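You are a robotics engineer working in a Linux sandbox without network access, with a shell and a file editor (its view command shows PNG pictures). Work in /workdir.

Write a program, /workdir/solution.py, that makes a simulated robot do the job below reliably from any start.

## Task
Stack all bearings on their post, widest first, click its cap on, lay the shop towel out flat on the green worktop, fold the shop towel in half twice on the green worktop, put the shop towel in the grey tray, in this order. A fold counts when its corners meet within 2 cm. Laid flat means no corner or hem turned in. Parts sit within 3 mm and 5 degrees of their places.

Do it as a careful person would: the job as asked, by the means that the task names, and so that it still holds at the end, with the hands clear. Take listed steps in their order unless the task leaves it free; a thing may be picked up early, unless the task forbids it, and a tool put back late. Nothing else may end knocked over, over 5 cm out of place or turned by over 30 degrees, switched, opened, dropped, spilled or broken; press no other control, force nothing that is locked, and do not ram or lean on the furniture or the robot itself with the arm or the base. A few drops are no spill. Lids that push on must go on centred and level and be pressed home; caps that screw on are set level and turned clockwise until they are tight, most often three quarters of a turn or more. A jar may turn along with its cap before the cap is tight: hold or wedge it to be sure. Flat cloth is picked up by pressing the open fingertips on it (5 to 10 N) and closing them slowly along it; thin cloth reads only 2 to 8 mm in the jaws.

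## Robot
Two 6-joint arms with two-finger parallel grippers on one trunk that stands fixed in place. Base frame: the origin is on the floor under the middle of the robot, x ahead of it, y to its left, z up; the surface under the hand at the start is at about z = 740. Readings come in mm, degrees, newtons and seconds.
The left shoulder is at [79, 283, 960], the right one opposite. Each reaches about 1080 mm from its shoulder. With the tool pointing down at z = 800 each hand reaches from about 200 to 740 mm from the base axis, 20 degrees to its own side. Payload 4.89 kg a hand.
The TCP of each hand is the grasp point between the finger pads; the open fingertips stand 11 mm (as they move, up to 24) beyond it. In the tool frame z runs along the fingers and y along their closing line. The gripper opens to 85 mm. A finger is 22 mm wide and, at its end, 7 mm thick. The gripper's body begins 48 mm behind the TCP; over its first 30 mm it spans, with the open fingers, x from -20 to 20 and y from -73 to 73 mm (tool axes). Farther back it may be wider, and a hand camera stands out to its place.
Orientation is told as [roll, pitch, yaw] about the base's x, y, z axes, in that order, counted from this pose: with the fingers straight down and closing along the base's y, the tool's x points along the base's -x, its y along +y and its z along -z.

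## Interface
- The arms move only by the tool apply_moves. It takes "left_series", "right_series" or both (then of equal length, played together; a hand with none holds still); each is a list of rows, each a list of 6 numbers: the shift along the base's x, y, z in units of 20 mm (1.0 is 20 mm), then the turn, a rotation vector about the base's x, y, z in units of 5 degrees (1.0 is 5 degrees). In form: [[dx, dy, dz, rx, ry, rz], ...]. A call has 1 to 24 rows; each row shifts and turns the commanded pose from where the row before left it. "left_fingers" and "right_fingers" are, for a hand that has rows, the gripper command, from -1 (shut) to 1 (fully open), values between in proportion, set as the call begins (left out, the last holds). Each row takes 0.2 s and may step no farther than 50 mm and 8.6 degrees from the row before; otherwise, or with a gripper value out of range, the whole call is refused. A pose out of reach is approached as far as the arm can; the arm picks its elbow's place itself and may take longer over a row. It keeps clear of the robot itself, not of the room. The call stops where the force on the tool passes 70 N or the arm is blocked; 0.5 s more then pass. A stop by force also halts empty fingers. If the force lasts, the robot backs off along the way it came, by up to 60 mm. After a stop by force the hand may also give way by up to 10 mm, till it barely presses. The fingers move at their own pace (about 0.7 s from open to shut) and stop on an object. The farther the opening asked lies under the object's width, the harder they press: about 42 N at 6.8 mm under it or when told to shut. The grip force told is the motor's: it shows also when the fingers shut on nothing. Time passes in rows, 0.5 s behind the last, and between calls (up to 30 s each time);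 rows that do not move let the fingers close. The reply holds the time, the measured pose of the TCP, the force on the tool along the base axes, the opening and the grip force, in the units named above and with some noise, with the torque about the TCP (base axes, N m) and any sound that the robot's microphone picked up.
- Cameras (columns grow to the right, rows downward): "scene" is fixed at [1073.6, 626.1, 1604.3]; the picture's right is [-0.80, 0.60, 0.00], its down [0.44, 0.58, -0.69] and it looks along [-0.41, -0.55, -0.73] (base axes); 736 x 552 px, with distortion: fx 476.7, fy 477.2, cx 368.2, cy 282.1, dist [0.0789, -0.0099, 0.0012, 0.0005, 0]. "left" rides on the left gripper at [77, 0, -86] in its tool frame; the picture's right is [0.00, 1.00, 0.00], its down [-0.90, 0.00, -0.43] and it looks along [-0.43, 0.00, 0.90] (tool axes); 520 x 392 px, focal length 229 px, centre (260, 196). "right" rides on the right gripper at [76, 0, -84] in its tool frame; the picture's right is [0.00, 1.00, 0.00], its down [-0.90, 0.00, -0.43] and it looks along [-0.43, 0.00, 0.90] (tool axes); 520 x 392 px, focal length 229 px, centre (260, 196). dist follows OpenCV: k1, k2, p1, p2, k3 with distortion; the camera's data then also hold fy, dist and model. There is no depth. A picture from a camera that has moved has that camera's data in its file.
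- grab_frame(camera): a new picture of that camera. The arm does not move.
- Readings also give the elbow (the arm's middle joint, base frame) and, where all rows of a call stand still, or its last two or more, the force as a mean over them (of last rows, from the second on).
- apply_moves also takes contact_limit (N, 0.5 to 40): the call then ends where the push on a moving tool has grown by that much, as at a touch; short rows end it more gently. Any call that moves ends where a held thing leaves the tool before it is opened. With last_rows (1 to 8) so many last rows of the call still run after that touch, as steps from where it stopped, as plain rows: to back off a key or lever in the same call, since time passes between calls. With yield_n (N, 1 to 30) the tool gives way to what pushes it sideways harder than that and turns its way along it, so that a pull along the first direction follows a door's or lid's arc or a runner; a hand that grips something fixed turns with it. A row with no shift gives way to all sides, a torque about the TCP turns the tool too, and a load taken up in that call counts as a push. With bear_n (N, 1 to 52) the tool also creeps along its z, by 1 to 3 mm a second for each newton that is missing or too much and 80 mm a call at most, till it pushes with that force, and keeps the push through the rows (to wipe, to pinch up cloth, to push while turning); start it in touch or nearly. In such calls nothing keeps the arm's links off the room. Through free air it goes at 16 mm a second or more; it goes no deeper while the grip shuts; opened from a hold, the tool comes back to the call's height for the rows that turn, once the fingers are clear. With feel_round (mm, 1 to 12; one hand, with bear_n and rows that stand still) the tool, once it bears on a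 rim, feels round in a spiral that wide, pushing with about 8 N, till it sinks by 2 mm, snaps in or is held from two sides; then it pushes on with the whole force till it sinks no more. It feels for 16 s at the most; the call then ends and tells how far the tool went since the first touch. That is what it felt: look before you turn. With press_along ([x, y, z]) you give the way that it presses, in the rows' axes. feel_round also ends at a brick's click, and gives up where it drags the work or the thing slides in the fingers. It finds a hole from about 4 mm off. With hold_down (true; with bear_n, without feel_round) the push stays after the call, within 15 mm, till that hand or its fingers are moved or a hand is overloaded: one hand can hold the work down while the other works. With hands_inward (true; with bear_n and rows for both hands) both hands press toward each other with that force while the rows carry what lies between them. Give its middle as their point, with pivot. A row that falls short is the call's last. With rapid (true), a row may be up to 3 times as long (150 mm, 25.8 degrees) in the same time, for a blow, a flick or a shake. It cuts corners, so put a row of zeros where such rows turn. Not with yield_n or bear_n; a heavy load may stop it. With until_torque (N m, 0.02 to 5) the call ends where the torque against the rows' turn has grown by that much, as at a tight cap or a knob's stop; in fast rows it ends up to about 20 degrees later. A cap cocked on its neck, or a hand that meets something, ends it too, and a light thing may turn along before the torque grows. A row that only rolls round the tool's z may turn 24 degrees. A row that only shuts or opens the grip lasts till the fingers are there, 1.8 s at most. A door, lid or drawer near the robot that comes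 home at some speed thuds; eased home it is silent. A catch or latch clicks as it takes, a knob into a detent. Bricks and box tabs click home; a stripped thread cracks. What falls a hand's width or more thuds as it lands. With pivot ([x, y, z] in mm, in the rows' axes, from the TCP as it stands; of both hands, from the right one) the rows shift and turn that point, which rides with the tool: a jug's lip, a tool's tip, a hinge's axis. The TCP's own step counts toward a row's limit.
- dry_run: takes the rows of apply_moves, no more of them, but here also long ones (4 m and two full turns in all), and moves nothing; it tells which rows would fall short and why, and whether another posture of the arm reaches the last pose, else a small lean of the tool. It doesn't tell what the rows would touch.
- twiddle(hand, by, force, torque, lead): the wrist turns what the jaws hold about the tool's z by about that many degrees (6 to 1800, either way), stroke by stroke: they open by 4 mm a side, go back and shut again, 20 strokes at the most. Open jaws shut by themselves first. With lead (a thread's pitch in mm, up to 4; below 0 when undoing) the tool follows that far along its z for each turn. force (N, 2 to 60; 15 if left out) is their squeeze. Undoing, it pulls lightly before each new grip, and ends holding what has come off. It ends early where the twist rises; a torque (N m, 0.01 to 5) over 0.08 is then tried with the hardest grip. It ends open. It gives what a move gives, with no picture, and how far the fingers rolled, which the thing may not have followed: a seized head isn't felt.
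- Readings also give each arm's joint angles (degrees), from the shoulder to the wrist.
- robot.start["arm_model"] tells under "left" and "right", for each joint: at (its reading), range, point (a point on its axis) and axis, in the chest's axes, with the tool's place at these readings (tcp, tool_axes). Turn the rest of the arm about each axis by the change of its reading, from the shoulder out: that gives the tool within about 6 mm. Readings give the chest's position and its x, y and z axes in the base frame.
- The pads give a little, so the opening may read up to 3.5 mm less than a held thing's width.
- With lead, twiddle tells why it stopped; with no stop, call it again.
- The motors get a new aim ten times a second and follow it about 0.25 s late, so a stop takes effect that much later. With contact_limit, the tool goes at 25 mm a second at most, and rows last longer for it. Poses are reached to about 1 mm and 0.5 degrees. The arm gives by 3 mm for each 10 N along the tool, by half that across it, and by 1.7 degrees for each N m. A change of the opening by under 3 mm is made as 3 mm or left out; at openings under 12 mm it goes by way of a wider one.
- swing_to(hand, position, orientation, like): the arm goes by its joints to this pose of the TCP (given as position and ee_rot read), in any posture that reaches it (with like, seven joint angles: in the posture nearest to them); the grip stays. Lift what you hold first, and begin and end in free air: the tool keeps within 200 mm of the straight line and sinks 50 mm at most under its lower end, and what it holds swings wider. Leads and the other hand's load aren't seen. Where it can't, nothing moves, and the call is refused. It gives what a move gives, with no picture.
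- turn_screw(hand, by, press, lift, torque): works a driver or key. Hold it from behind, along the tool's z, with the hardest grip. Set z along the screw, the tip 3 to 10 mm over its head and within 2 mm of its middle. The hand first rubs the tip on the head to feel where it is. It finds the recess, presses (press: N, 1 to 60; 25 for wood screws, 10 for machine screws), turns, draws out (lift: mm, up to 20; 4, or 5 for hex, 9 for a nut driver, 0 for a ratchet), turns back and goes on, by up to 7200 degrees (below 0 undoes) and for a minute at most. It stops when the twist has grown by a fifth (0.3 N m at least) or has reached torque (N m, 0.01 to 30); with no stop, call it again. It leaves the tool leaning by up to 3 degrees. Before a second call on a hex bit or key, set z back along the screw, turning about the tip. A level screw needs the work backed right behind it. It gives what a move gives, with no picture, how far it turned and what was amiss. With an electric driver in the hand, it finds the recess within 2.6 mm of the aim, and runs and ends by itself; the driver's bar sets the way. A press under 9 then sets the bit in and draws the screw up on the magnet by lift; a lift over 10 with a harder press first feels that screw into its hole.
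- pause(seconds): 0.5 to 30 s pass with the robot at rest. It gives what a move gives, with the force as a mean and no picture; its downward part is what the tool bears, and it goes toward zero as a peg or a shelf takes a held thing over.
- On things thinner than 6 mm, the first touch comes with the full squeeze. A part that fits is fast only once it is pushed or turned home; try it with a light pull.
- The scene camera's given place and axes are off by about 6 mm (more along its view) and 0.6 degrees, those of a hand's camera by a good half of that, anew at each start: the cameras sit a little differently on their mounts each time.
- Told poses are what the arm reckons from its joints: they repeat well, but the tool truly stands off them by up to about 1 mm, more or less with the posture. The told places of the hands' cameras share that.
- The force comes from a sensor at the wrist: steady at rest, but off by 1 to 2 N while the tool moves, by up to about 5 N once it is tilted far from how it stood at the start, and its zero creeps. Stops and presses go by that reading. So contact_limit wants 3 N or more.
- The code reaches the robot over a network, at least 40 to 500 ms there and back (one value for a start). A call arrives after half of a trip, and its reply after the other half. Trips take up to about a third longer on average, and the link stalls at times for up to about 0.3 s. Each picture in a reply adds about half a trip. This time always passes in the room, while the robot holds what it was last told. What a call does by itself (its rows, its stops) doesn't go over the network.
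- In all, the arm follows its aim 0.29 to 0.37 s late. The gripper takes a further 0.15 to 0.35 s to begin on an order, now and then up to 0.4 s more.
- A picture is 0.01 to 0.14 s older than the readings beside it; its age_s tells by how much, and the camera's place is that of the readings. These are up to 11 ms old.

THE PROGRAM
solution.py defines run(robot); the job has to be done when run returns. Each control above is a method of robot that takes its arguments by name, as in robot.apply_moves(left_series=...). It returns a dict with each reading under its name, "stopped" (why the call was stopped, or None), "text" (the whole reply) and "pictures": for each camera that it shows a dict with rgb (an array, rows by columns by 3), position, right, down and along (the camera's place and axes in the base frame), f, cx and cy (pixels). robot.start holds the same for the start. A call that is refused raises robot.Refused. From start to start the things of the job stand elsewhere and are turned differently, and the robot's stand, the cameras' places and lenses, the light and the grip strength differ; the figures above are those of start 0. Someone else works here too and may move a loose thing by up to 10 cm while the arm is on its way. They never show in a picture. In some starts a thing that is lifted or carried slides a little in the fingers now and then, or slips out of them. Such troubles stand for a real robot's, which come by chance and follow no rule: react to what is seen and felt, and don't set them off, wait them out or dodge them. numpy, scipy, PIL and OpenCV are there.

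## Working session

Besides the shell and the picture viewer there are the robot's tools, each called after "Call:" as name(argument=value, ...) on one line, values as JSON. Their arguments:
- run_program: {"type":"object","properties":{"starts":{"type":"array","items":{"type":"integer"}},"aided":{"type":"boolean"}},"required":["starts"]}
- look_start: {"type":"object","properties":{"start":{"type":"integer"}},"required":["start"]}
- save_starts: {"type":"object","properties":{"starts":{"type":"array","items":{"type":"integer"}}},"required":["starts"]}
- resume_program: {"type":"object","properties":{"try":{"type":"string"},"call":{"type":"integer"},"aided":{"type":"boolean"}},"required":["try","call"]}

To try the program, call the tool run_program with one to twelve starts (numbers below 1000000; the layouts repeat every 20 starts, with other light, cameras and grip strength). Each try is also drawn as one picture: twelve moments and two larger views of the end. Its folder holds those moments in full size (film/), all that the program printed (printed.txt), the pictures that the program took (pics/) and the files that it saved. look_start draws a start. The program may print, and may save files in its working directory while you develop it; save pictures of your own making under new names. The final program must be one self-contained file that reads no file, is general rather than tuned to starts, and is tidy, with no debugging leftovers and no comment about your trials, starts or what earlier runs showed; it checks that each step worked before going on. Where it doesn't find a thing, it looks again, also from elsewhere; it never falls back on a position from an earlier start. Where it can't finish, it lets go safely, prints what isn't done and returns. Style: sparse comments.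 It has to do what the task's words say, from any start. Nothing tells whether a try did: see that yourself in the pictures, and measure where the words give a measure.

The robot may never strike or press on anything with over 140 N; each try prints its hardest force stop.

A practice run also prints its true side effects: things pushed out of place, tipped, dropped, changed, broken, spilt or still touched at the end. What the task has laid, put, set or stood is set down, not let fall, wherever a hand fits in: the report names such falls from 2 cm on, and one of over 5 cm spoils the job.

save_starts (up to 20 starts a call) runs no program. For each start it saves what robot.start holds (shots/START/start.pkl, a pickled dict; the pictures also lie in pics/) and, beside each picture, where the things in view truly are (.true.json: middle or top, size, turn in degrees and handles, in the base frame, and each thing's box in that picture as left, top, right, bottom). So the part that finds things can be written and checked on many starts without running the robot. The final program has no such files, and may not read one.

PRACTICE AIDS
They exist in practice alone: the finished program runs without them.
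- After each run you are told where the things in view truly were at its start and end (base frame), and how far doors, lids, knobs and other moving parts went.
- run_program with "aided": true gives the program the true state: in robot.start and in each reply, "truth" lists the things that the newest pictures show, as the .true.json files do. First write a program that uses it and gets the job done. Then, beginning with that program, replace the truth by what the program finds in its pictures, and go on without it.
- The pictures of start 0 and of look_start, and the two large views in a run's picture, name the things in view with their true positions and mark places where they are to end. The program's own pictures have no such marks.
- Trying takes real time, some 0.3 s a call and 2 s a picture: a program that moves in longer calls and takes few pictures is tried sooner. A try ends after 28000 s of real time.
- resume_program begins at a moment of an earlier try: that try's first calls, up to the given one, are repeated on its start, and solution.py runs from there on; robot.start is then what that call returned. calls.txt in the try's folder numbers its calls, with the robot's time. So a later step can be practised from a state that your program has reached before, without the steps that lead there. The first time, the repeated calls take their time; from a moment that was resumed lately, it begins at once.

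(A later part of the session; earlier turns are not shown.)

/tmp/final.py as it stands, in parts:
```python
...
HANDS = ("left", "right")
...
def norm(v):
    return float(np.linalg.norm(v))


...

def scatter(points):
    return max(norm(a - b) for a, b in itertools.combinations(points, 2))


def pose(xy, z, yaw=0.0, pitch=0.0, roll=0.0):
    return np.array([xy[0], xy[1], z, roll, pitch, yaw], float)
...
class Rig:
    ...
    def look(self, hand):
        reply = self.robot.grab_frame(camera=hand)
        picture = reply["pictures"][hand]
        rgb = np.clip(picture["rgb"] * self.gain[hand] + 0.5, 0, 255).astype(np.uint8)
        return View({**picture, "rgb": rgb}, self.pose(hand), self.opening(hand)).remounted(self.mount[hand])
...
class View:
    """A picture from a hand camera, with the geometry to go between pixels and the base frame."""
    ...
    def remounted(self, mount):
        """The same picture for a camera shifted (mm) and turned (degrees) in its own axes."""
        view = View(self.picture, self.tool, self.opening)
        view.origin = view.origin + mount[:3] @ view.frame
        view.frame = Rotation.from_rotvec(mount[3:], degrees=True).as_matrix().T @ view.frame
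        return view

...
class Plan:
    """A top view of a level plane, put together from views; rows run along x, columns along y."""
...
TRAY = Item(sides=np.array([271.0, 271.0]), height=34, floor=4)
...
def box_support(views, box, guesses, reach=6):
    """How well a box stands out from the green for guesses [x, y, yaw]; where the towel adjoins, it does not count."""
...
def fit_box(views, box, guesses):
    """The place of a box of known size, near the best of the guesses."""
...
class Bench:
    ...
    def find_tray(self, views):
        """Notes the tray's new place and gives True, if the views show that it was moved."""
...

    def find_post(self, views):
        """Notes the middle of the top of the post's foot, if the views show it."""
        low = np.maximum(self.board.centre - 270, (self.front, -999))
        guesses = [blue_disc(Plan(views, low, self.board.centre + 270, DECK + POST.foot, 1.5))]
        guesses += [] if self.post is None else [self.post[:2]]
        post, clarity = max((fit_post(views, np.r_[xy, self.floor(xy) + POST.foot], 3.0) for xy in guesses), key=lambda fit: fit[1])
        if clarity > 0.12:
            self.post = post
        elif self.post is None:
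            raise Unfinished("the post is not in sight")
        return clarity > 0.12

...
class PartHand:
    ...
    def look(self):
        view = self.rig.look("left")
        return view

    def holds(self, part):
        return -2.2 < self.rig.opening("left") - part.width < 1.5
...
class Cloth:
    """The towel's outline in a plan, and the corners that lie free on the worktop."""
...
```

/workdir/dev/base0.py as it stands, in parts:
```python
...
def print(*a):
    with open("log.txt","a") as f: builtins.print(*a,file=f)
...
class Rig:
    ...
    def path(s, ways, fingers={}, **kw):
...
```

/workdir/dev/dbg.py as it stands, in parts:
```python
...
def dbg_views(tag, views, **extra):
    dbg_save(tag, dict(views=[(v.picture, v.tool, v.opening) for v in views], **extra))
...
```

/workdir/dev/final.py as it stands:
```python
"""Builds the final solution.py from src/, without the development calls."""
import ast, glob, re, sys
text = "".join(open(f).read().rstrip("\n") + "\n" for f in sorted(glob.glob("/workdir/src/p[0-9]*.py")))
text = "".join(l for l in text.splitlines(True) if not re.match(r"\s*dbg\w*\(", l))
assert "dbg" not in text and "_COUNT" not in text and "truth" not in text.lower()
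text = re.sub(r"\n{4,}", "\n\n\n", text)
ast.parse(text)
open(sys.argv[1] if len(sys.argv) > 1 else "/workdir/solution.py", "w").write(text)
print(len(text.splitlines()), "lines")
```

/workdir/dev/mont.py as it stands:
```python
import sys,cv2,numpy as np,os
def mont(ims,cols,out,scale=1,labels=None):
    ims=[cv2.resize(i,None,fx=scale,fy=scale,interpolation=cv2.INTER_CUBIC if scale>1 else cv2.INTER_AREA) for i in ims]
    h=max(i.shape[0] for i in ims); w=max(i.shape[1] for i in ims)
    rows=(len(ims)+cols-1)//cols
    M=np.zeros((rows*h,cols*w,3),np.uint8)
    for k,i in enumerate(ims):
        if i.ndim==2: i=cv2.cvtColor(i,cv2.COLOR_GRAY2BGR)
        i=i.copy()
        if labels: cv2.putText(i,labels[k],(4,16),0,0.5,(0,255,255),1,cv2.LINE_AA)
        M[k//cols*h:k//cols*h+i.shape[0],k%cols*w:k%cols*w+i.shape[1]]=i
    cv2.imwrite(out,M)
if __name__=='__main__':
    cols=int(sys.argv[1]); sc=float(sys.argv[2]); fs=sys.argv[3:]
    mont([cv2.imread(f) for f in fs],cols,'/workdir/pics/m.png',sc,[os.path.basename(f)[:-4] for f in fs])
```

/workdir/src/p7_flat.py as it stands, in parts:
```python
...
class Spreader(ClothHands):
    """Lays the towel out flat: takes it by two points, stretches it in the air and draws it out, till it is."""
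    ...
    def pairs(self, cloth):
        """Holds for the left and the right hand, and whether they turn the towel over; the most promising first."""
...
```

```bash
cd /workdir; python - <<'E'
p='src/p4_stack.py'; s=open(p).read()
old='''        view = self.rig.look("left")
        dbg_views("look", [view], mount=self.rig.mount)
        return view
'''
assert old in s
s=s.replace(old,'''        return self.rig.look("left")
''')
open(p,'w').write(s)
E
python dev/final.py /tmp/final.py
cat > dev/unused.py <<'E'
import ast,re,sys,builtins
src=open('/tmp/final.py').read(); t=ast.parse(src)
for f in ast.walk(t):
    if isinstance(f,ast.FunctionDef):
        st={n.id for n in ast.walk(f) if isinstance(n,ast.Name) and isinstance(n.ctx,ast.Store)}
        ld={n.id for n in ast.walk(f) if isinstance(n,ast.Name) and isinstance(n.ctx,ast.Load)}
        ar={a.arg for a in f.args.args}-{'self'}
        u=(st|ar)-ld-{'_'}
        if u: print('unused local',f.name,u)
        if len(re.findall(r'\b'+f.name+r'\b',src))<2: print('unused func',f.name)
for n in t.body:
    if isinstance(n,ast.Assign):
        for x in ast.walk(n.targets[0]):
            if isinstance(x,ast.Name) and len(re.findall(r'\b'+x.id+r'\b',src))<2: print('unused const',x.id)
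ats={n.attr for n in ast.walk(t) if isinstance(n,ast.Attribute) and isinstance(n.ctx,ast.Store)}
atl={n.attr for n in ast.walk(t) if isinstance(n,ast.Attribute) and isinstance(n.ctx,ast.Load)}
print('attrs never read',ats-atl)
kws={k.arg for n in ast.walk(t) if isinstance(n,ast.Call) and getattr(n.func,'id','')=='Item' for k in n.keywords if k.arg}
print('item fields never read',kws-atl)
import symtable
def walk(tb):
    for s in tb.get_symbols():
        if s.is_global() and s.is_referenced(): yield s.get_name()
    for c in tb.get_children(): yield from walk(c)
tb=symtable.symtable(src,'f','exec')
top={s.get_name() for s in tb.get_symbols() if s.is_assigned() or s.is_imported() or s.is_namespace()}
print('undefined',{n for n in walk(tb) if n not in top and not hasattr(builtins,n)})
print('max line',max(map(len,src.splitlines())))
print([l for l in src.splitlines() if '#' in l])
E
python dev/unused.py; sed -n 860,1150p /tmp/final.py; grep -n "find_tray" /tmp/final.py; cat dev/smoke2.py | head -60
```

```text
2047 lines
unused func scatter
attrs never read set()
item fields never read set()
undefined set()
max line 140
['# Balls that wrap a hand above its fingers: middles in the tool frame, and radii.', '# Edges of a finger pad in the tool frame: their ends, and the side that looks brighter.', "# Half of the gripper's outline in its camera's picture, from the middle column: shut and open.", "# Each seal's look is given in logarithms: red over green, green over blue, brightness.", '# For folding one layer and two: how much of a corner is taken into the fingers, the least that they then read,', "# how far short of the lower half's end the upper half is aimed, and the heights along the way."]
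                self.rig.move({"left": shifted(self.pose, *shift, dz=1.0 * (short > 0.8))})
            self.rig.stay(["left"], 2, {"left": 0})
            if self.holds(part):
                self.rise()
                if self.holds(part):
                    return True
        self.rig.grip({"left": max(opening, self.rig.opening("left") + 6)})
        self.rise()
        return False

    def set_down(self, part, p):
        if self.go(shifted(p, dz=14)):
            self.lower(shifted(p, dz=-12))
        self.release(part)


class StackJob(PartHand):
    """Stacks the bearings on the post and clicks the cap on."""

    def __init__(self, rig, bench):
        super().__init__(rig, bench)
        self.chance = np.random.default_rng(2)
        self.felt_home = None

    def stands(self, misses):
        x, y = self.bench.board.centre
        if misses < 2:
            return [(x + dx + 25 * misses, y - 40 * misses) for dx in (-70, 60, 200)]
        near = max(self.bench.front + 110, 320)
        return [(sx, y + dy) for dy, way in ((110, 1), (-60, -1), (-260, 1)) for sx in np.linspace(near, 800, 4)[::way]]

    def seat(self, part):
        below = BEARINGS if part is CAP else BEARINGS[:BEARINGS.index(part)]
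        return self.bench.post + sum(bearing.height for bearing in below) * UP

    def find_bearing(self, part, misses):
        """Tells the loose bearings apart from afar, then measures the wanted one from near by."""
        bench, parts = self.bench, BEARINGS[BEARINGS.index(part):]
        views = self.scan(self.stands(misses))
        bench.find_post(views)
        reach = np.array((240, 190) if misses < 2 else (620, 460))
        spots = [spot for spot in round_spots(views, np.maximum(bench.board.centre - reach, (bench.front - 20, -999)),
                                              bench.board.centre + reach, len(parts) + 4 + 3 * misses)
                 if norm(spot - bench.post[:2]) > 46 and outside(bench.worktop, spot) < 10]
        fits = [[fit_face(views, p, [*spot, bench.floor(spot) / 2 + DECK / 2 + p.height], (1.5, 3, 0.25), rounds=8)
                 for spot in spots] for p in parts]
        scores = np.array([[fit.score for fit in row] for row in fits])
        found = {i: fits[i][j] for i, j in zip(*linear_sum_assignment(-scores)) if scores[i, j] > 0.62}
        self.loose = [(f.top, f.part.width / 2 + 1.5, f.top[2] + 3) for i, f in found.items() if i]
        caps = [cap_patch(view, np.r_[bench.board.centre, DECK + 8], 300) for view in views]
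        self.loose += [(cap.place, 16, DECK + 22) for cap in caps if cap]
        views = self.close_views(found[0].top) if 0 in found else []
        if not views:
            return None
        fits = [fit_face(views, p, found[0].top, (1.2, 3, 0.15), found[0].normal, 16) for p in parts[:3]]
        if fits[0].score < max(0.6, *(fit.score - 0.02 for fit in fits)):
            return None
        return self.settled(fits[0])

    def take_bearing(self, found, on_post=False):
        def still_there(view):
            now = fit_face([view], found.part, found.top, (1.2, 1.0, 0.04), found.normal)
            shift = (now.top - found.top)[:2]
            return shift if now.score > 0.56 and norm(shift) < 6.5 else None

        yaws = (0, -30, 30) if on_post else range(-180, 166, 15)
        grasp = self.best_grasp([self.grasp(found, yaw, PITCH, 1.8) for yaw in yaws], found.part.width, not on_post)
        return grasp and self.take(found.part, *grasp, still_there)

    def bring(self, part, lift, locate):
        """Carries a held part to just above the post; gives a pose for each height of its underside, or None."""
        bench = self.bench
        level = Item(part=part, foot=np.zeros(3), normal=UP)
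        above = self.grasp(level, 0, PITCH, lift)
        for aside in ((95, 0), (80, 60), (20, 110)):
            if not self.go(at_height(shifted(above, *(bench.post[:2] + aside)), SAFE)) or not self.holds(part):
                return None
            view = self.look()
            held = locate(view, self.pose[:3] - above[:3] + part.height * UP)
            if held is None:
                return None
            grasped = axes(self.pose).T @ ((held.top + held.foot) / 2 - self.pose[:3])
            view.hide(held.top, part.width / 2 + 3)
            if bench.find_post([view]):
                break
        else:
            return None

        def at(height):
            return placed(above, grasped, np.r_[bench.post[:2], height + part.height / 2])

        return at if self.go(at(bench.post[2] + POST.tip + 10)) and self.holds(part) else None

    def comes_off(self, unloaded):
        """Lifts the held part off the post; if the post comes along, sets that down again instead."""
        start = self.pose
        self.rig.move({"left": [shifted(start, dz=10)] * 4}, step=3)
        if self.rig.force("left")[2] < unloaded - 6:
            self.rig.move({"left": start}, step=3)
            return False
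        self.rise()
        return True

    def thread(self, part):
        """Lowers the held bearing over the post onto its step; True if it was let go of there."""
        def locate(view, top):
            held = fit_face([view], part, top, (2.0, 1.0, 0.1), rounds=16)
            return held if held.score > 0.56 and slant(held.normal) < 25 else None

        bench, self.felt_home = self.bench, None
        for _ in range(3):
            at = self.bring(part, 1.8, locate)
            if not at:
                break
            seat, unloaded = self.seat(part)[2], self.rig.force("left")[2]
            self.lower(at(seat + part.height + 5), step=5)
            view = self.look()
            post, clarity = fit_post([view], bench.post, 1.0)
            held = locate(view, np.r_[bench.post[:2], self.pose[2] - at(0)[2] + part.height]) if self.holds(part) else None
            if held and clarity > 0.08:
                aim = np.clip((post - held.top)[:2], -2, 2) + (self.pose - at(0))[:2]
                self.rig.move({"left": at_height(shifted(at(0), *aim), self.pose[2])})
                if self.lower(shifted(at(seat - 5), *aim)) > 7.5 and self.holds(part):
                    self.press(8, feel_round=3)
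            height = self.pose[2] - at(seat)[2] if held and clarity > 0.08 else np.inf
            if -4 < height < part.height + 2 or not self.comes_off(unloaded):
                self.felt_home = part if abs(height) < 4 else None
                self.release(part)
                return True
        self.put_aside(part)
        return False

    def free_place(self):
        """The place on the board that is farthest from all things."""
        board = self.bench.board
        places = board.centre + np.array(list(itertools.product(range(-120, 121, 15), range(-60, 61, 15)))) @ board.axes
        things = [*self.loose, (self.bench.post, 110, 0)]
        return max(places, key=lambda xy: min(-outside(board, xy), *(norm(xy - p[:2]) - r for p, r, _ in things)))

    def put_aside(self, part):
        if self.rig.opening("left") > 8:
            spot = Item(part=part, foot=np.r_[self.free_place(), DECK], normal=UP)
            self.set_down(part, self.grasp(spot, 0, PITCH, 3))
        self.rise()

    def on_post(self, part, likely):
        """The bearing as it sits on the post, or None; where the pictures leave its height open, what was felt decides."""
        bench = self.bench
        stands = [by_tips(bench.post[:2] + (dx, 0), bench.post[2] + POST.tip + 28, 0, PITCH) for dx in (0, 85)]
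        views = [self.look() for p in stands if self.go(p, 85)]
        bench.find_post(views)
        top = self.seat(part) + part.height * UP
        home = fit_face(views, part, top, (0.8, 0.5, 0.02))
        fits = [fit_face(views, part, top + share * part.height * UP, (0.8, 2.5, 0.1)) for share in (0, 0.5, 1)]
        found = max(fits, key=lambda fit: fit.score)
        least = 0.6 if likely else 0.8
        if self.felt_home is part and home.score > found.score - 0.06:
            found, least = home, 0.5
        return found if found.score > least and norm((found.top - bench.post)[:2]) < 5 else None

    def stack(self, part):
        misses, found, carried = 0, None, False
        for _ in range(10):
            stuck = found is not None
            found = found or self.find_bearing(part, misses)
            misses = 0 if found else misses + 1
            if misses > 3:
                break
            taken = bool(found and self.take_bearing(found, stuck))
            carried |= taken
            likely = self.thread(part) if taken else stuck or carried and misses == 3
            found = self.on_post(part, likely) if taken or likely else None
            if found and abs(found.foot[2] + 1 - self.seat(part)[2]) < 4.5 and slant(found.normal) < 9:
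                return
        raise Unfinished(f"the {part.name} is not on the post")

    def find_cap(self, misses):
        bench = self.bench
        self.loose = []
        views = self.scan(self.stands(misses))
        bench.find_post(views)
        patches = [cap_patch(view, np.r_[bench.board.centre, DECK + 6], 900) for view in views]
        places = [patch.place for patch in patches if patch and outside(bench.worktop, patch.place) < 15]
        views = self.close_views(places[0] + 10 * UP) if places else []
        level = [np.r_[direction(angle), 0] for angle in range(0, 180, 45)]
        cap = views and fit_cap(views, places[0], 25, [UP, *level])
        if cap and slant(cap.normal) > 50:
            yaws = sorted((wrap(heading(cap.normal) + off, 180) + half for off in (0, 25, -25) for half in (0, 180, -180)), key=abs)
            views += self.close_views(cap.centre, yaws, ((50, 0),))
            cap = fit_cap(views, cap.centre, 20, [cap.normal])
        if not cap or cap.misfit > 3.5:
            return None
        if slant(cap.normal) < 42 and abs(outside(bench.board, cap.centre)) > 16:
            cap = fit_cap(views, np.r_[cap.centre[:2], bench.floor(cap.centre) + CAP.height / 2], 20, upright=True) or cap
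        if slant(cap.normal) > 78:
            cap = cap_at(np.r_[cap.centre[:2], bench.floor(cap.centre) + CAP.width / 2], unit(cap.normal * (1, 1, 0)))
        cap = closed_end_first(views, cap)
        return cap

    def take_cap(self, cap, poses):
        def still_there(view):
            now = fit_cap([view], cap.centre, 8, [cap.normal])
            return now and np.clip((now.centre - cap.centre)[:2], -2, 2)

        grasp = self.best_grasp(poses, CAP.width + 2)
        return grasp and self.take(CAP, *grasp, still_there) and grasp[0].tolist()

    def turn_cap(self, cap):
        """Gives the cap a quarter turn toward standing upright, or first moves it to where there is room for that."""
        place, upside_down = self.free_place(), slant(cap.normal) > 130
        grasped = np.array([-2, 0, tip_reach(CAP.width)])
        towards = heading(cap.normal)
        if slant(cap.normal) > 172 or abs(slant(cap.normal) - 90) < 12:
            yaws = range(-180, 166, 15) if upside_down else (towards - 360, towards, towards + 360)
            if self.take_cap(cap, [placed(pose((0, 0), 0, yaw, 55), grasped, cap.centre + 0.5 * UP) for yaw in yaws]):
                centre = np.r_[place, DECK + (CAP.width if upside_down else CAP.height) / 2]
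                ends = [placed(pose((0, 0), 0, yaw, -35), grasped, centre) for yaw in (-90, 90, -60, 60, -120, 120, 180, 0)]
                end = next((p for p in ends if self.bench.gap(shifted(p, dz=8), 36) > 5 and self.reaches(p)), ends[0])
                return self.set_down(CAP, end)
            if norm(cap.centre[:2] - place) < 25:
                return None
        yaws = range(-180, 166, 15) if slant(cap.normal) > 172 else towards + np.arange(-360, 361, 180)
        grasped = np.array([0, 0, tip_reach(CAP.width) - 3])
        start = self.take_cap(cap, [placed(pose((0, 0), 0, yaw), grasped, cap.centre) for yaw in yaws])
        if start:
            self.set_down(CAP, placed(pose((0, 0), 0, 90 * np.sign(start[5] + 1e-6)), grasped, np.r_[place, DECK + 12]))

    def click_on(self):
        """Sets the held cap on the pin and presses it home; True if it was heard to snap."""
        rig, seat = self.rig, self.seat(CAP)[2]
        for _ in range(3):
            at = self.bring(CAP, 5, held_cap)
            if not at:
                break
            rig.sounds, unloaded = "", rig.force("left")[2]
            short = self.lower(at(seat - 4), step=2) - 4
            on_pin = fit_post([self.look()], self.bench.post, 1.0)[1] > 0.08 and short > -3.5
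            if on_pin and short > 4 and "snap" not in rig.sounds:
                self.press(10, feel_round=4)
            if "snap" in rig.sounds or on_pin and self.pose[2] - at(seat)[2] < 4 or not self.comes_off(unloaded):
                self.press(18)
                self.release(CAP)
                return "snap" in rig.sounds
        self.put_aside(CAP)
        return False

    def cap_on_post(self):
        post = self.bench.post
        stands = [by_tips(post[:2] + (dx, 0), post[2] + POST.tip + 45, 0, pitch) for dx, pitch in ((0, PITCH), (-20, 0))]
        cap = fit_cap([self.look() for p in stands if self.go(p, 85)], self.seat(CAP) + 12 * UP, 25)
        return cap if cap and norm((cap.centre - post)[:2]) < 6 else None

    def push_cap(self):
        """Presses on the cap with the shut fingertips till it is heard to snap or seen to be home."""
        top = self.seat(CAP) + CAP.height * UP
        for force in (25, 35, 45):
            if self.go(by_tips(top, top[2] + 22, 0), 1):
                self.lower(by_tips(top, top[2] - 3, 0))
                self.press(force)
            cap = self.cap_on_post()
            if not cap or "snap" in self.rig.sounds or cap.foot[2] - self.seat(CAP)[2] < 4:
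                return bool(cap)
        raise Unfinished("the cap does not click on")

    def cap(self):
        misses = 0
        for _ in range(12):
            cap = self.find_cap(misses)
            misses = 0 if cap else misses + 1
            if misses > 3:
                break
            if cap and slant(cap.normal) > 42:
                self.turn_cap(cap)
            elif cap and self.take_cap(cap, [self.grasp(self.settled(cap), yaw, PITCH, 5) for yaw in range(-180, 166, 15)]):
                if slant(cap.normal) > 0:
                    self.put_aside(CAP)
                    continue
                snapped = self.click_on()
                if self.cap_on_post() and (snapped or self.push_cap()):
                    return
        raise Unfinished("the cap is not on the post")
TOWEL = 400.0
CHECK = 50.0
STRIPE = 5.0


def cloth_mask(plan):
    """The largest patch of red checks, with the pale stripes along its hems."""
    red, yellow, light = chroma(plan.rgb)
    core = morph((red > 0.075) & (yellow < 0.55 * red) & plan.seen, cv2.MORPH_OPEN, 5)
    core = ndimage.binary_fill_holes(largest(morph(core, cv2.MORPH_CLOSE, 17)))
692:    def find_tray(self, views):
1401:        bench.find_tray(views)
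1982:        bench.find_tray([rig.look("right")])
# synthetic cloth states, to catch Python errors in the fold and transfer code
import pickle,sys,glob,numpy as np,inspect,cv2
sys.path.insert(0,'/workdir/dev')
from fake import Fake
R='/workdir/runs/029_start%s/'%sys.argv[1]
g={}; exec(open('/workdir/solution.py').read(),g)
L=lambda f: pickle.load(open(R+f+'.pkl','rb'))[0]['views']
OV=L('overview_00')
class F(Fake):
    def grab_frame(s,camera):
        i=int(camera=='right')
        if camera=='scene': return {'truth':s.start['truth']}
        p=np.array(s.s[camera+'_position'])
        v=min(OV[i::2],key=lambda v:np.linalg.norm(v[1][:3]-p))
        return {'pictures':{camera:v[0]},'truth':s.start['truth']}
def synth(c,sx,sy,ang=0):
    P=g['Plan'].__new__(g['Plan']); P.low=np.array(c)-300.; P.scale=1.0
    P.rgb=np.zeros((600,600,3),np.float32)+(110,140,112); P.seen=np.ones((600,600),bool)
    P.rgb[300-sx//2:300+sx//2,300-sy//2:300+sy//2]=(180,60,55)
    if ang: P.rgb=cv2.warpAffine(P.rgb,cv2.getRotationMatrix2D((300,300),ang,1),(600,600),borderMode=cv2.BORDER_REPLICATE)
    return g['Cloth'](P)
S={'size':(400,400),'c':None}
def survey(s,layers=1,place=None,views=()):
    names=[f.function for f in inspect.stack()]
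    c=s.spot if place is None else place
    size={1:(400,400),2:S.get('two',(200,400)),4:(200,200)}[layers]
    return synth(c,*size,S.get('ang',0) if 'stow' in names else 0)
g['ClothHands'].survey=survey
sl=g['ClothHands'].slide
def slide(s,*a):
    S['two']=(400,200)
    if a[3]==4: S['ang']=S.get('ang',0)+a[2]
    return sl(s,*a)
g['ClothHands'].slide=slide
g['StackJob'].stack=lambda *a: None; g['StackJob'].cap=lambda *a: None
g['corner_seen']=lambda v,c,z: g['Item'](**{**vars(c),'shift':np.zeros(2)})
g['left_behind']=lambda *a: False; g['Cloth'].top_end=lambda s,c: np.zeros(2)
g['Cloth'].margin=lambda s: 46
g['Cloth'].first_kind=lambda s: int(sys.argv[2])
g['Bench'].find_tray=lambda *a: False
o=g['Spreader'].spread
def spread(s,c): o(s,c); s.released=[np.array([800.,30])]
g['Spreader'].spread=spread
g['run'](F(int(sys.argv[1]),[R+'survey_00.pkl']))
```

```bash
cd /workdir; python - <<'E'
p='src/p0_head.py'; s=open(p).read()
old='''def scatter(points):
    return max(norm(a - b) for a, b in itertools.combinations(points, 2))


'''
assert old in s; s=s.replace(old,''); open(p,'w').write(s)
p='src/p3_parts.py'; s=open(p).read()
i=s.index('    def find_tray'); j=s.index('    def find_post')
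print(s[i:j])
new='''    def find_tray(self, views):
        """Notes the tray's new place, if the views show that it was moved."""
        known = np.r_[self.tray.centre, self.tray.yaw]
        steps = range(-112, 113, 16)
        near, far = (fit_box(views, TRAY, known + np.array(list(offsets)))
                     for offsets in ([(0, 0, 0)], itertools.product(steps, steps, range(-42, 43, 7))))
        found = max(near, far, key=lambda fit: fit.score)
        if found.score > max(0.12, box_support(views, TRAY, known[None])[0] + 0.05):
            self.tray = found

'''
s=s[:i]+new+s[j:]; open(p,'w').write(s)
p='dev/final.py'; s=open(p).read()
s=s.replace('''text = "".join(open(f).read().rstrip("\\n") + "\\n" for f in sorted(glob.glob("/workdir/src/p[0-9]*.py")))''',
'''text = "\\n\\n\\n".join(open(f).read().strip("\\n") for f in sorted(glob.glob("/workdir/src/p[0-9]*.py"))) + "\\n"''')
open(p,'w').write(s)
E
python dev/final.py /tmp/final.py; python dev/unused.py | head -5; python dev/final.py; cat dev/fake.py; for a in "60 0" "61 1"; do ls -d runs/029_start* | head -3; done; sed -n 520,575p solution.py
```

```text
    def find_tray(self, views):
        """Notes the tray's new place and gives True, if the views show that it was moved."""
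        known = np.r_[self.tray.centre, self.tray.yaw]
        steps = range(-112, 113, 16)
        near, far = (fit_box(views, TRAY, known + np.array(list(offsets)))
                     for offsets in ([(0, 0, 0)], itertools.product(steps, steps, range(-42, 43, 7))))
        found = max(near, far, key=lambda fit: fit.score)
        moved = found.score > max(0.12, box_support(views, TRAY, known[None])[0] + 0.05)
        dbg("   tray", known, box_support(views, TRAY, known[None])[0] * 100, near.centre, near.score * 100, far.centre, far.score * 100, moved)
        if moved:
            self.tray = found
        return moved


2055 lines
attrs never read set()
item fields never read set()
undefined set()
max line 140
['# Balls that wrap a hand above its fingers: middles in the tool frame, and radii.', '# Edges of a finger pad in the tool frame: their ends, and the side that looks brighter.', "# Half of the gripper's outline in its camera's picture, from the middle column: shut and open.", "# Each seal's look is given in logarithms: red over green, green over blue, brightness.", '# For folding one layer and two: how much of a corner is taken into the fingers, the least that they then read,', "# how far short of the lower half's end the upper half is aimed, and the heights along the way."]
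2055 lines
import pickle,sys,os,numpy as np,itertools
from scipy.spatial.transform import Rotation as Ro
os.makedirs('/tmp/fake',exist_ok=True); os.chdir('/tmp/fake'); open('log.txt','w')
class Fake:
    class Refused(Exception): pass
    def __init__(s,start,files):
        s.start=pickle.load(open(f'/workdir/shots/{start}/start.pkl','rb')); s.s={k:v for k,v in s.start.items() if k!='pictures'}
        s.sv=[pickle.load(open(f,'rb')) for f in files]; s.k=0; s.n=0; s.start['truth']=list(s.sv[0][1].values())
    def check(s,kw):
        n={len(kw[h+'_series']) for h in('left','right') if h+'_series' in kw}; assert len(n)==1 and 1<=n.pop()<=24,kw
    def dry_run(s,**kw): s.check(kw); return {'text':'ok'}
    def apply_moves(s,**kw):
        s.check(kw); s.s=dict(s.s); s.s['stopped']=None; s.s['text']=''
        for h in('left','right'):
            if h+'_fingers' in kw: assert h+'_series' in kw; s.s[h+'_opening']=max(2,(kw[h+'_fingers']+1)*42.5)
            for r in kw.get(h+'_series',[]):
                r=np.array(r); m=3 if kw.get('rapid') else 1
                assert np.linalg.norm(r[:3])*20<=50*m and np.linalg.norm(r[3:])*5<=8.6*m,r
                s.s[h+'_position']=list(np.array(s.s[h+'_position'])+r[:3]*20)
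                s.s[h+'_ee_rot']=list((Ro.from_rotvec(r[3:]*5,degrees=True)*Ro.from_euler('xyz',s.s[h+'_ee_rot'],degrees=True)).as_euler('xyz',degrees=True))
                p=s.s[h+'_position']; sg=1 if h=='left' else -1; a=np.array(p[:2])-(60,420*sg)
                s.s[h+'_joint angles']=[-sg*(np.degrees(np.arctan2(a[1],a[0]))+sg*np.degrees(np.arcsin(min(.9,127/np.linalg.norm(a)))))]+[0]*6
        s.s['clock']+=1; return s.s
    def grab_frame(s,camera):
        p=s.s['right_position']
        if camera=='right' and abs(p[2]-1090)<1: s.k=min(s.k+1,len(s.sv)); i=0
        else: i=1
        d,T=s.sv[max(s.k-1,0)]
        return {'pictures':{camera:d['views'][i][0]},'truth':list(T.values())}
if __name__=='__main__':
    g={}; exec(open('/workdir/solution.py').read(),g)
    g['run'](Fake(int(sys.argv[1]),['/workdir/'+f for f in sys.argv[2:]]))
runs/029_start0
runs/029_start1
runs/029_start10
runs/029_start0
runs/029_start1
runs/029_start10
        place = view.on_plane(np.argwhere(patch).mean(0)[::-1], near[2])
        area = patch.sum() * (norm(place - view.origin) / view.focal[0]) ** 2
        about = morph(patch, cv2.MORPH_DILATE, 7)
        if norm(place - near) < within and 230 < area < 1100 and (view.free[patch] > 0).mean() > 0.8:
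            blue = np.exp(-yellow)
            level = (np.median(blue[patch]) + np.median(blue[morph(about, cv2.MORPH_DILATE, 5) & ~about])) / 2
            fine = cv2.resize((level - blue) * about - 0.1 * ~about, None, fx=3, fy=3)
            pixels = (np.argwhere(largest(fine > 0))[:, ::-1] - 1) / 3
            return Item(place=place, extents=(pixels @ COMPASS.T).max(0) + 0.1)
    return cap_patch(view, near, within, 0.52) if least < 0.5 else None


def fit_cap(views, near, within, axes_to_try=(UP,), upright=False):
    """The cap's middle and axis from its outlines, or None; if it is known to be upright, so is its height."""
    seen = [(view, patch) for view in views if (patch := cap_patch(view, near, within))]
    if not seen:
        return None
    rims = np.array([(12, 7.8), (10.8, 9), (12, -7.8), (10.8, -9)])

    def misfit(guess):
        axis = unit(guess[3:])
        points = (guess[:3] + rims[:, :1, None] * spokes(axis[None]) + rims[:, 1:, None] * axis).reshape(-1, 3)
        off = [(view.project(points) @ COMPASS.T).max(0) - patch.extents for view, patch in seen]
        known = np.r_[guess[2] - near[2], 10 * axis[:2]] * ((20, 20, 20) if upright else (0.25, 0, 0))
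        return np.r_[np.concatenate(off) / 0.4, norm(guess[3:]) - 1, known]

    fits = [least_squares(misfit, np.r_[seen[0][1].place, unit(axis + (0.05, 0.03, 0.02))], loss="soft_l1", max_nfev=40)
            for axis in axes_to_try]
    best = min(fits, key=lambda fit: fit.cost)
    return cap_at(best.x[:3], unit(best.x[3:]) * np.copysign(1, best.x[5]), best.cost / len(best.fun))


def cap_at(centre, normal, misfit=0.0):
    half = CAP.height / 2 * normal
    return Item(part=CAP, centre=centre, normal=normal, top=centre + half, foot=centre - half, misfit=misfit)


def held_cap(view, top):
    """The upright cap between the fingers, from the rim of its top near a guess; or None."""
    out = spokes(UP[None], 48)

    def score(guesses):
        rim = np.c_[guesses, np.full(len(guesses), top[2] - 1.2)][:, None] + CAP.width / 2 * out
        step = view.sample(rim - 0.7 * out, view.tones()) - view.sample(rim + 0.7 * out, view.tones())
        return support([np.clip(step[..., 1] - step[..., 2], 0, 0.3)])

    best, clarity = climb(score, top[:2], (2.5, 2.5), 8)
    return cap_at(np.r_[best, top[2] - CAP.height / 2], UP) if clarity > 0.12 else None


def closed_end_first(views, cap):
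    """The cap with its normal pointing out of the closed end, as told by the end that is seen best."""
    view, way = max(itertools.product(views, (1, -1)), key=lambda c: c[1] * unit(c[0].origin - cap.centre) @ cap.normal)
    end = cap.centre + way * CAP.height / 2 * cap.normal
    light = view.sample(end + np.array([1.5, 3.0, 6.5, 8.0])[:, None, None] * spokes(cap.normal[None]), view.tones())
    light = light[..., :2].mean(-1)
```

```bash
cd /workdir; for a in "0 0" "1 1" "10 1"; do (timeout 200 python dev/smoke2.py $a 2>&1 | tail -4; echo "rc $a $?") ; done; cat dev/load.py; ls runs/044_start*/survey_0[0-3].pkl | head -8
```

```text
rc 0 0 0
rc 1 1 0
rc 10 1 0
import glob,sys,os,re
sys.path.insert(0,'/workdir/dev')
from mont import mont
exec(open('/workdir/dev/dbg.py').read())
def dbg(*a): print(*[round(float(x), 2) if isinstance(x, (float, _np.floating)) else x for x in a])
exec(''.join(open(f).read() for f in sorted(glob.glob('/workdir/src/p*.py'))))
def gains(run):
    d,T=pickle.load(open(run+'/overview_00.pkl','rb'))
    return {h:View(*d['views'][k]).balance() for k,h in enumerate(HANDS)}
def bal(v,g):
    return ({**v[0],'rgb':np.clip(v[0]['rgb']*g+0.5,0,255).astype('uint8')},v[1],v[2])
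runs/044_start120/survey_00.pkl
runs/044_start120/survey_01.pkl
runs/044_start120/survey_02.pkl
runs/044_start120/survey_03.pkl
runs/044_start121/survey_00.pkl
runs/044_start121/survey_01.pkl
runs/044_start121/survey_02.pkl
runs/044_start121/survey_03.pkl
```

```bash
cd /workdir; cat > /tmp/tp.py <<'E'
import sys; sys.path.insert(0,'/workdir/dev')
exec(open('/workdir/dev/load.py').read())
import itertools
for f in sorted(glob.glob('/workdir/runs/044_start*/survey_0[01].pkl')):
    d,T=pickle.load(open(f,'rb'))
    views=[View(*v).remounted(d['mount']['right']) for v in d['views'][:2]]
    x,y=d['spot']
    c=Cloth(Plan(views,(d['front']-20,y-330),(x+380,y+330),d['z']))
    s=Spreader.__new__(Spreader); s.chance=np.random.default_rng(1); s.placed,s.taken,s.released,s.missed=[],[],[],[]; s.spreads=0
    if not c.found: continue
    P=s.pairs(c)
    C=np.array(T['shop towel']['own_corners'])[:,:2] if 'shop towel' in T else None
    if not P: print(f[-28:],round(c.cover,2),'no pairs'); continue
    h,fl=P[0]
    print(f[-28:],round(c.cover,2),[ (h[k].kind, int(np.linalg.norm(C-h[k].point,axis=1).min())) for k in HANDS],fl,[round(k.quality,2) for k in c.corners][:3])
E
python /tmp/tp.py 2>&1 | tail -30
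```

```text
s/044_start120/survey_00.pkl 0.25 [(1, 2), (None, 51)] False [np.float64(0.59), np.float64(-0.11), np.float64(-0.12)]
s/044_start120/survey_01.pkl 0.82 [(1, 4), (0, 3)] True [np.float64(0.82), np.float64(0.36), np.float64(-0.09)]
s/044_start121/survey_00.pkl 0.28 [(1, 1), (None, 30)] False [np.float64(0.88), np.float64(-0.3)]
s/044_start121/survey_01.pkl 0.5 [(0, 2), (1, 40)] True [np.float64(0.83), np.float64(0.47)]
s/044_start124/survey_00.pkl 0.29 [(1, 3), (None, 31)] False [np.float64(0.85), np.float64(0.05), np.float64(-0.23)]
s/044_start124/survey_01.pkl 0.95 [(1, 2), (0, 4)] True [np.float64(0.84), np.float64(0.79), np.float64(0.15)]
s/044_start126/survey_00.pkl 0.28 [(1, 2), (None, 26)] False [np.float64(0.85), np.float64(-0.37)]
s/044_start126/survey_01.pkl 0.7 [(0, 2), (None, 60)] True [np.float64(0.88), np.float64(0.36), np.float64(0.23)]
s/044_start127/survey_00.pkl 0.26 [(1, 1), (None, 24)] False [np.float64(0.5), np.float64(-0.04), np.float64(-0.11)]
s/044_start127/survey_01.pkl 0.7 [(1, 17), (0, 0)] True [np.float64(0.53), np.float64(0.46), np.float64(-0.06)]
s/044_start128/survey_00.pkl 0.27 [(1, 2), (None, 30)] False [np.float64(0.49), np.float64(0.12), np.float64(-0.16)]
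s/044_start128/survey_01.pkl 0.91 [(1, 4), (0, 6)] True [np.float64(0.88), np.float64(0.76), np.float64(-0.46)]
s/044_start129/survey_00.pkl 0.27 [(1, 1), (None, 39)] False [np.float64(0.54)]
s/044_start129/survey_01.pkl 0.53 [(0, 1), (1, 72)] True [np.float64(0.82), np.float64(0.53), np.float64(0.18)]
s/044_start130/survey_00.pkl 0.21 [(1, 2), (None, 52)] False [np.float64(0.32), np.float64(-0.03), np.float64(-0.27)]
s/044_start130/survey_01.pkl 0.48 [(None, 17), (None, 23)] True [np.float64(0.09), np.float64(-0.24), np.float64(-0.25)]
s/044_start133/survey_00.pkl 0.25 [(1, 5), (None, 39)] False [np.float64(0.36), np.float64(-0.2), np.float64(-0.22)]
s/044_start133/survey_01.pkl 0.39 [(None, 14), (0, 2)] True [np.float64(0.88), np.float64(0.02), np.float64(-0.25)]
s/044_start134/survey_00.pkl 0.3 [(1, 2), (None, 50)] False [np.float64(0.83), np.float64(-0.1), np.float64(-0.16)]
s/044_start134/survey_01.pkl 0.72 [(0, 1), (1, 58)] True [np.float64(0.79), np.float64(0.38), np.float64(0.31)]
s/044_start136/survey_00.pkl 0.25 [(None, 15), (None, 47)] False [np.float64(-0.06), np.float64(-0.13), np.float64(-0.25)]
s/044_start136/survey_01.pkl 0.51 [(None, 32), (None, 4)] False [np.float64(-0.02), np.float64(-0.05)]
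```

```bash
cd /workdir; python dev/final.py; cp solution.py dev/final_045.py; tail -50 solution.py
```

```text
2055 lines
            if not has_size(cloth, TOWEL / 2, TOWEL / 2):
                return False
            if outside(bench.tray, cloth.edge).max() < 8:
                return True
        return False


TOWEL_TIME = 1700.0


def stack_and_cap(rig):
    job = StackJob(rig, find_bench(rig))
    for part in BEARINGS:
        job.stack(part)
    job.cap()
    job.rise()


def put_towel_away(rig):
    """Lays the towel out, folds it twice and stows it; begins anew where a step does not come out right."""
    bench, deadline = find_bench(rig), rig.clock + TOWEL_TIME
    spreader, folder = Spreader(rig, bench), Folder(rig, bench, deadline)
    while rig.clock < deadline:
        folded = folder.fold_twice(spreader.flatten(deadline))
        if folded and folder.stow(folded):
            if max(folder.misfits.values()) > 20:
                raise Unfinished("the towel is in the tray, but its corners do not meet within 2 cm")
            return
    raise Unfinished("the towel is not folded in the tray")


def clear_hands(rig):
    """Sets down whatever the hands still hold, and lifts them."""
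    holding = [hand for hand in HANDS if rig.state[hand + "_finger_force"] > 15 and rig.opening(hand) > 0.95]
    if holding:
        rig.move({hand: at_height(rig.pose(hand), TOUCH + 5) for hand in holding}, step=5, contact_limit=5)
        rig.grip({hand: rig.opening(hand) + 25 for hand in holding})
    rig.move({hand: at_height(p := rig.pose(hand), max(p[2], SAFE)) for hand in HANDS})


def run(robot):
    rig = Rig(robot)
    steps = [(stack_and_cap, "stacking the bearings and capping the post"), (put_towel_away, "folding and stowing the towel")]
    for k, (step, _) in enumerate(steps):
        try:
            step(rig)
        except Exception as reason:
            print(f"Not done: {'; '.join(name for _, name in steps[k:])} ({reason})")
            break
    clear_hands(rig)
```

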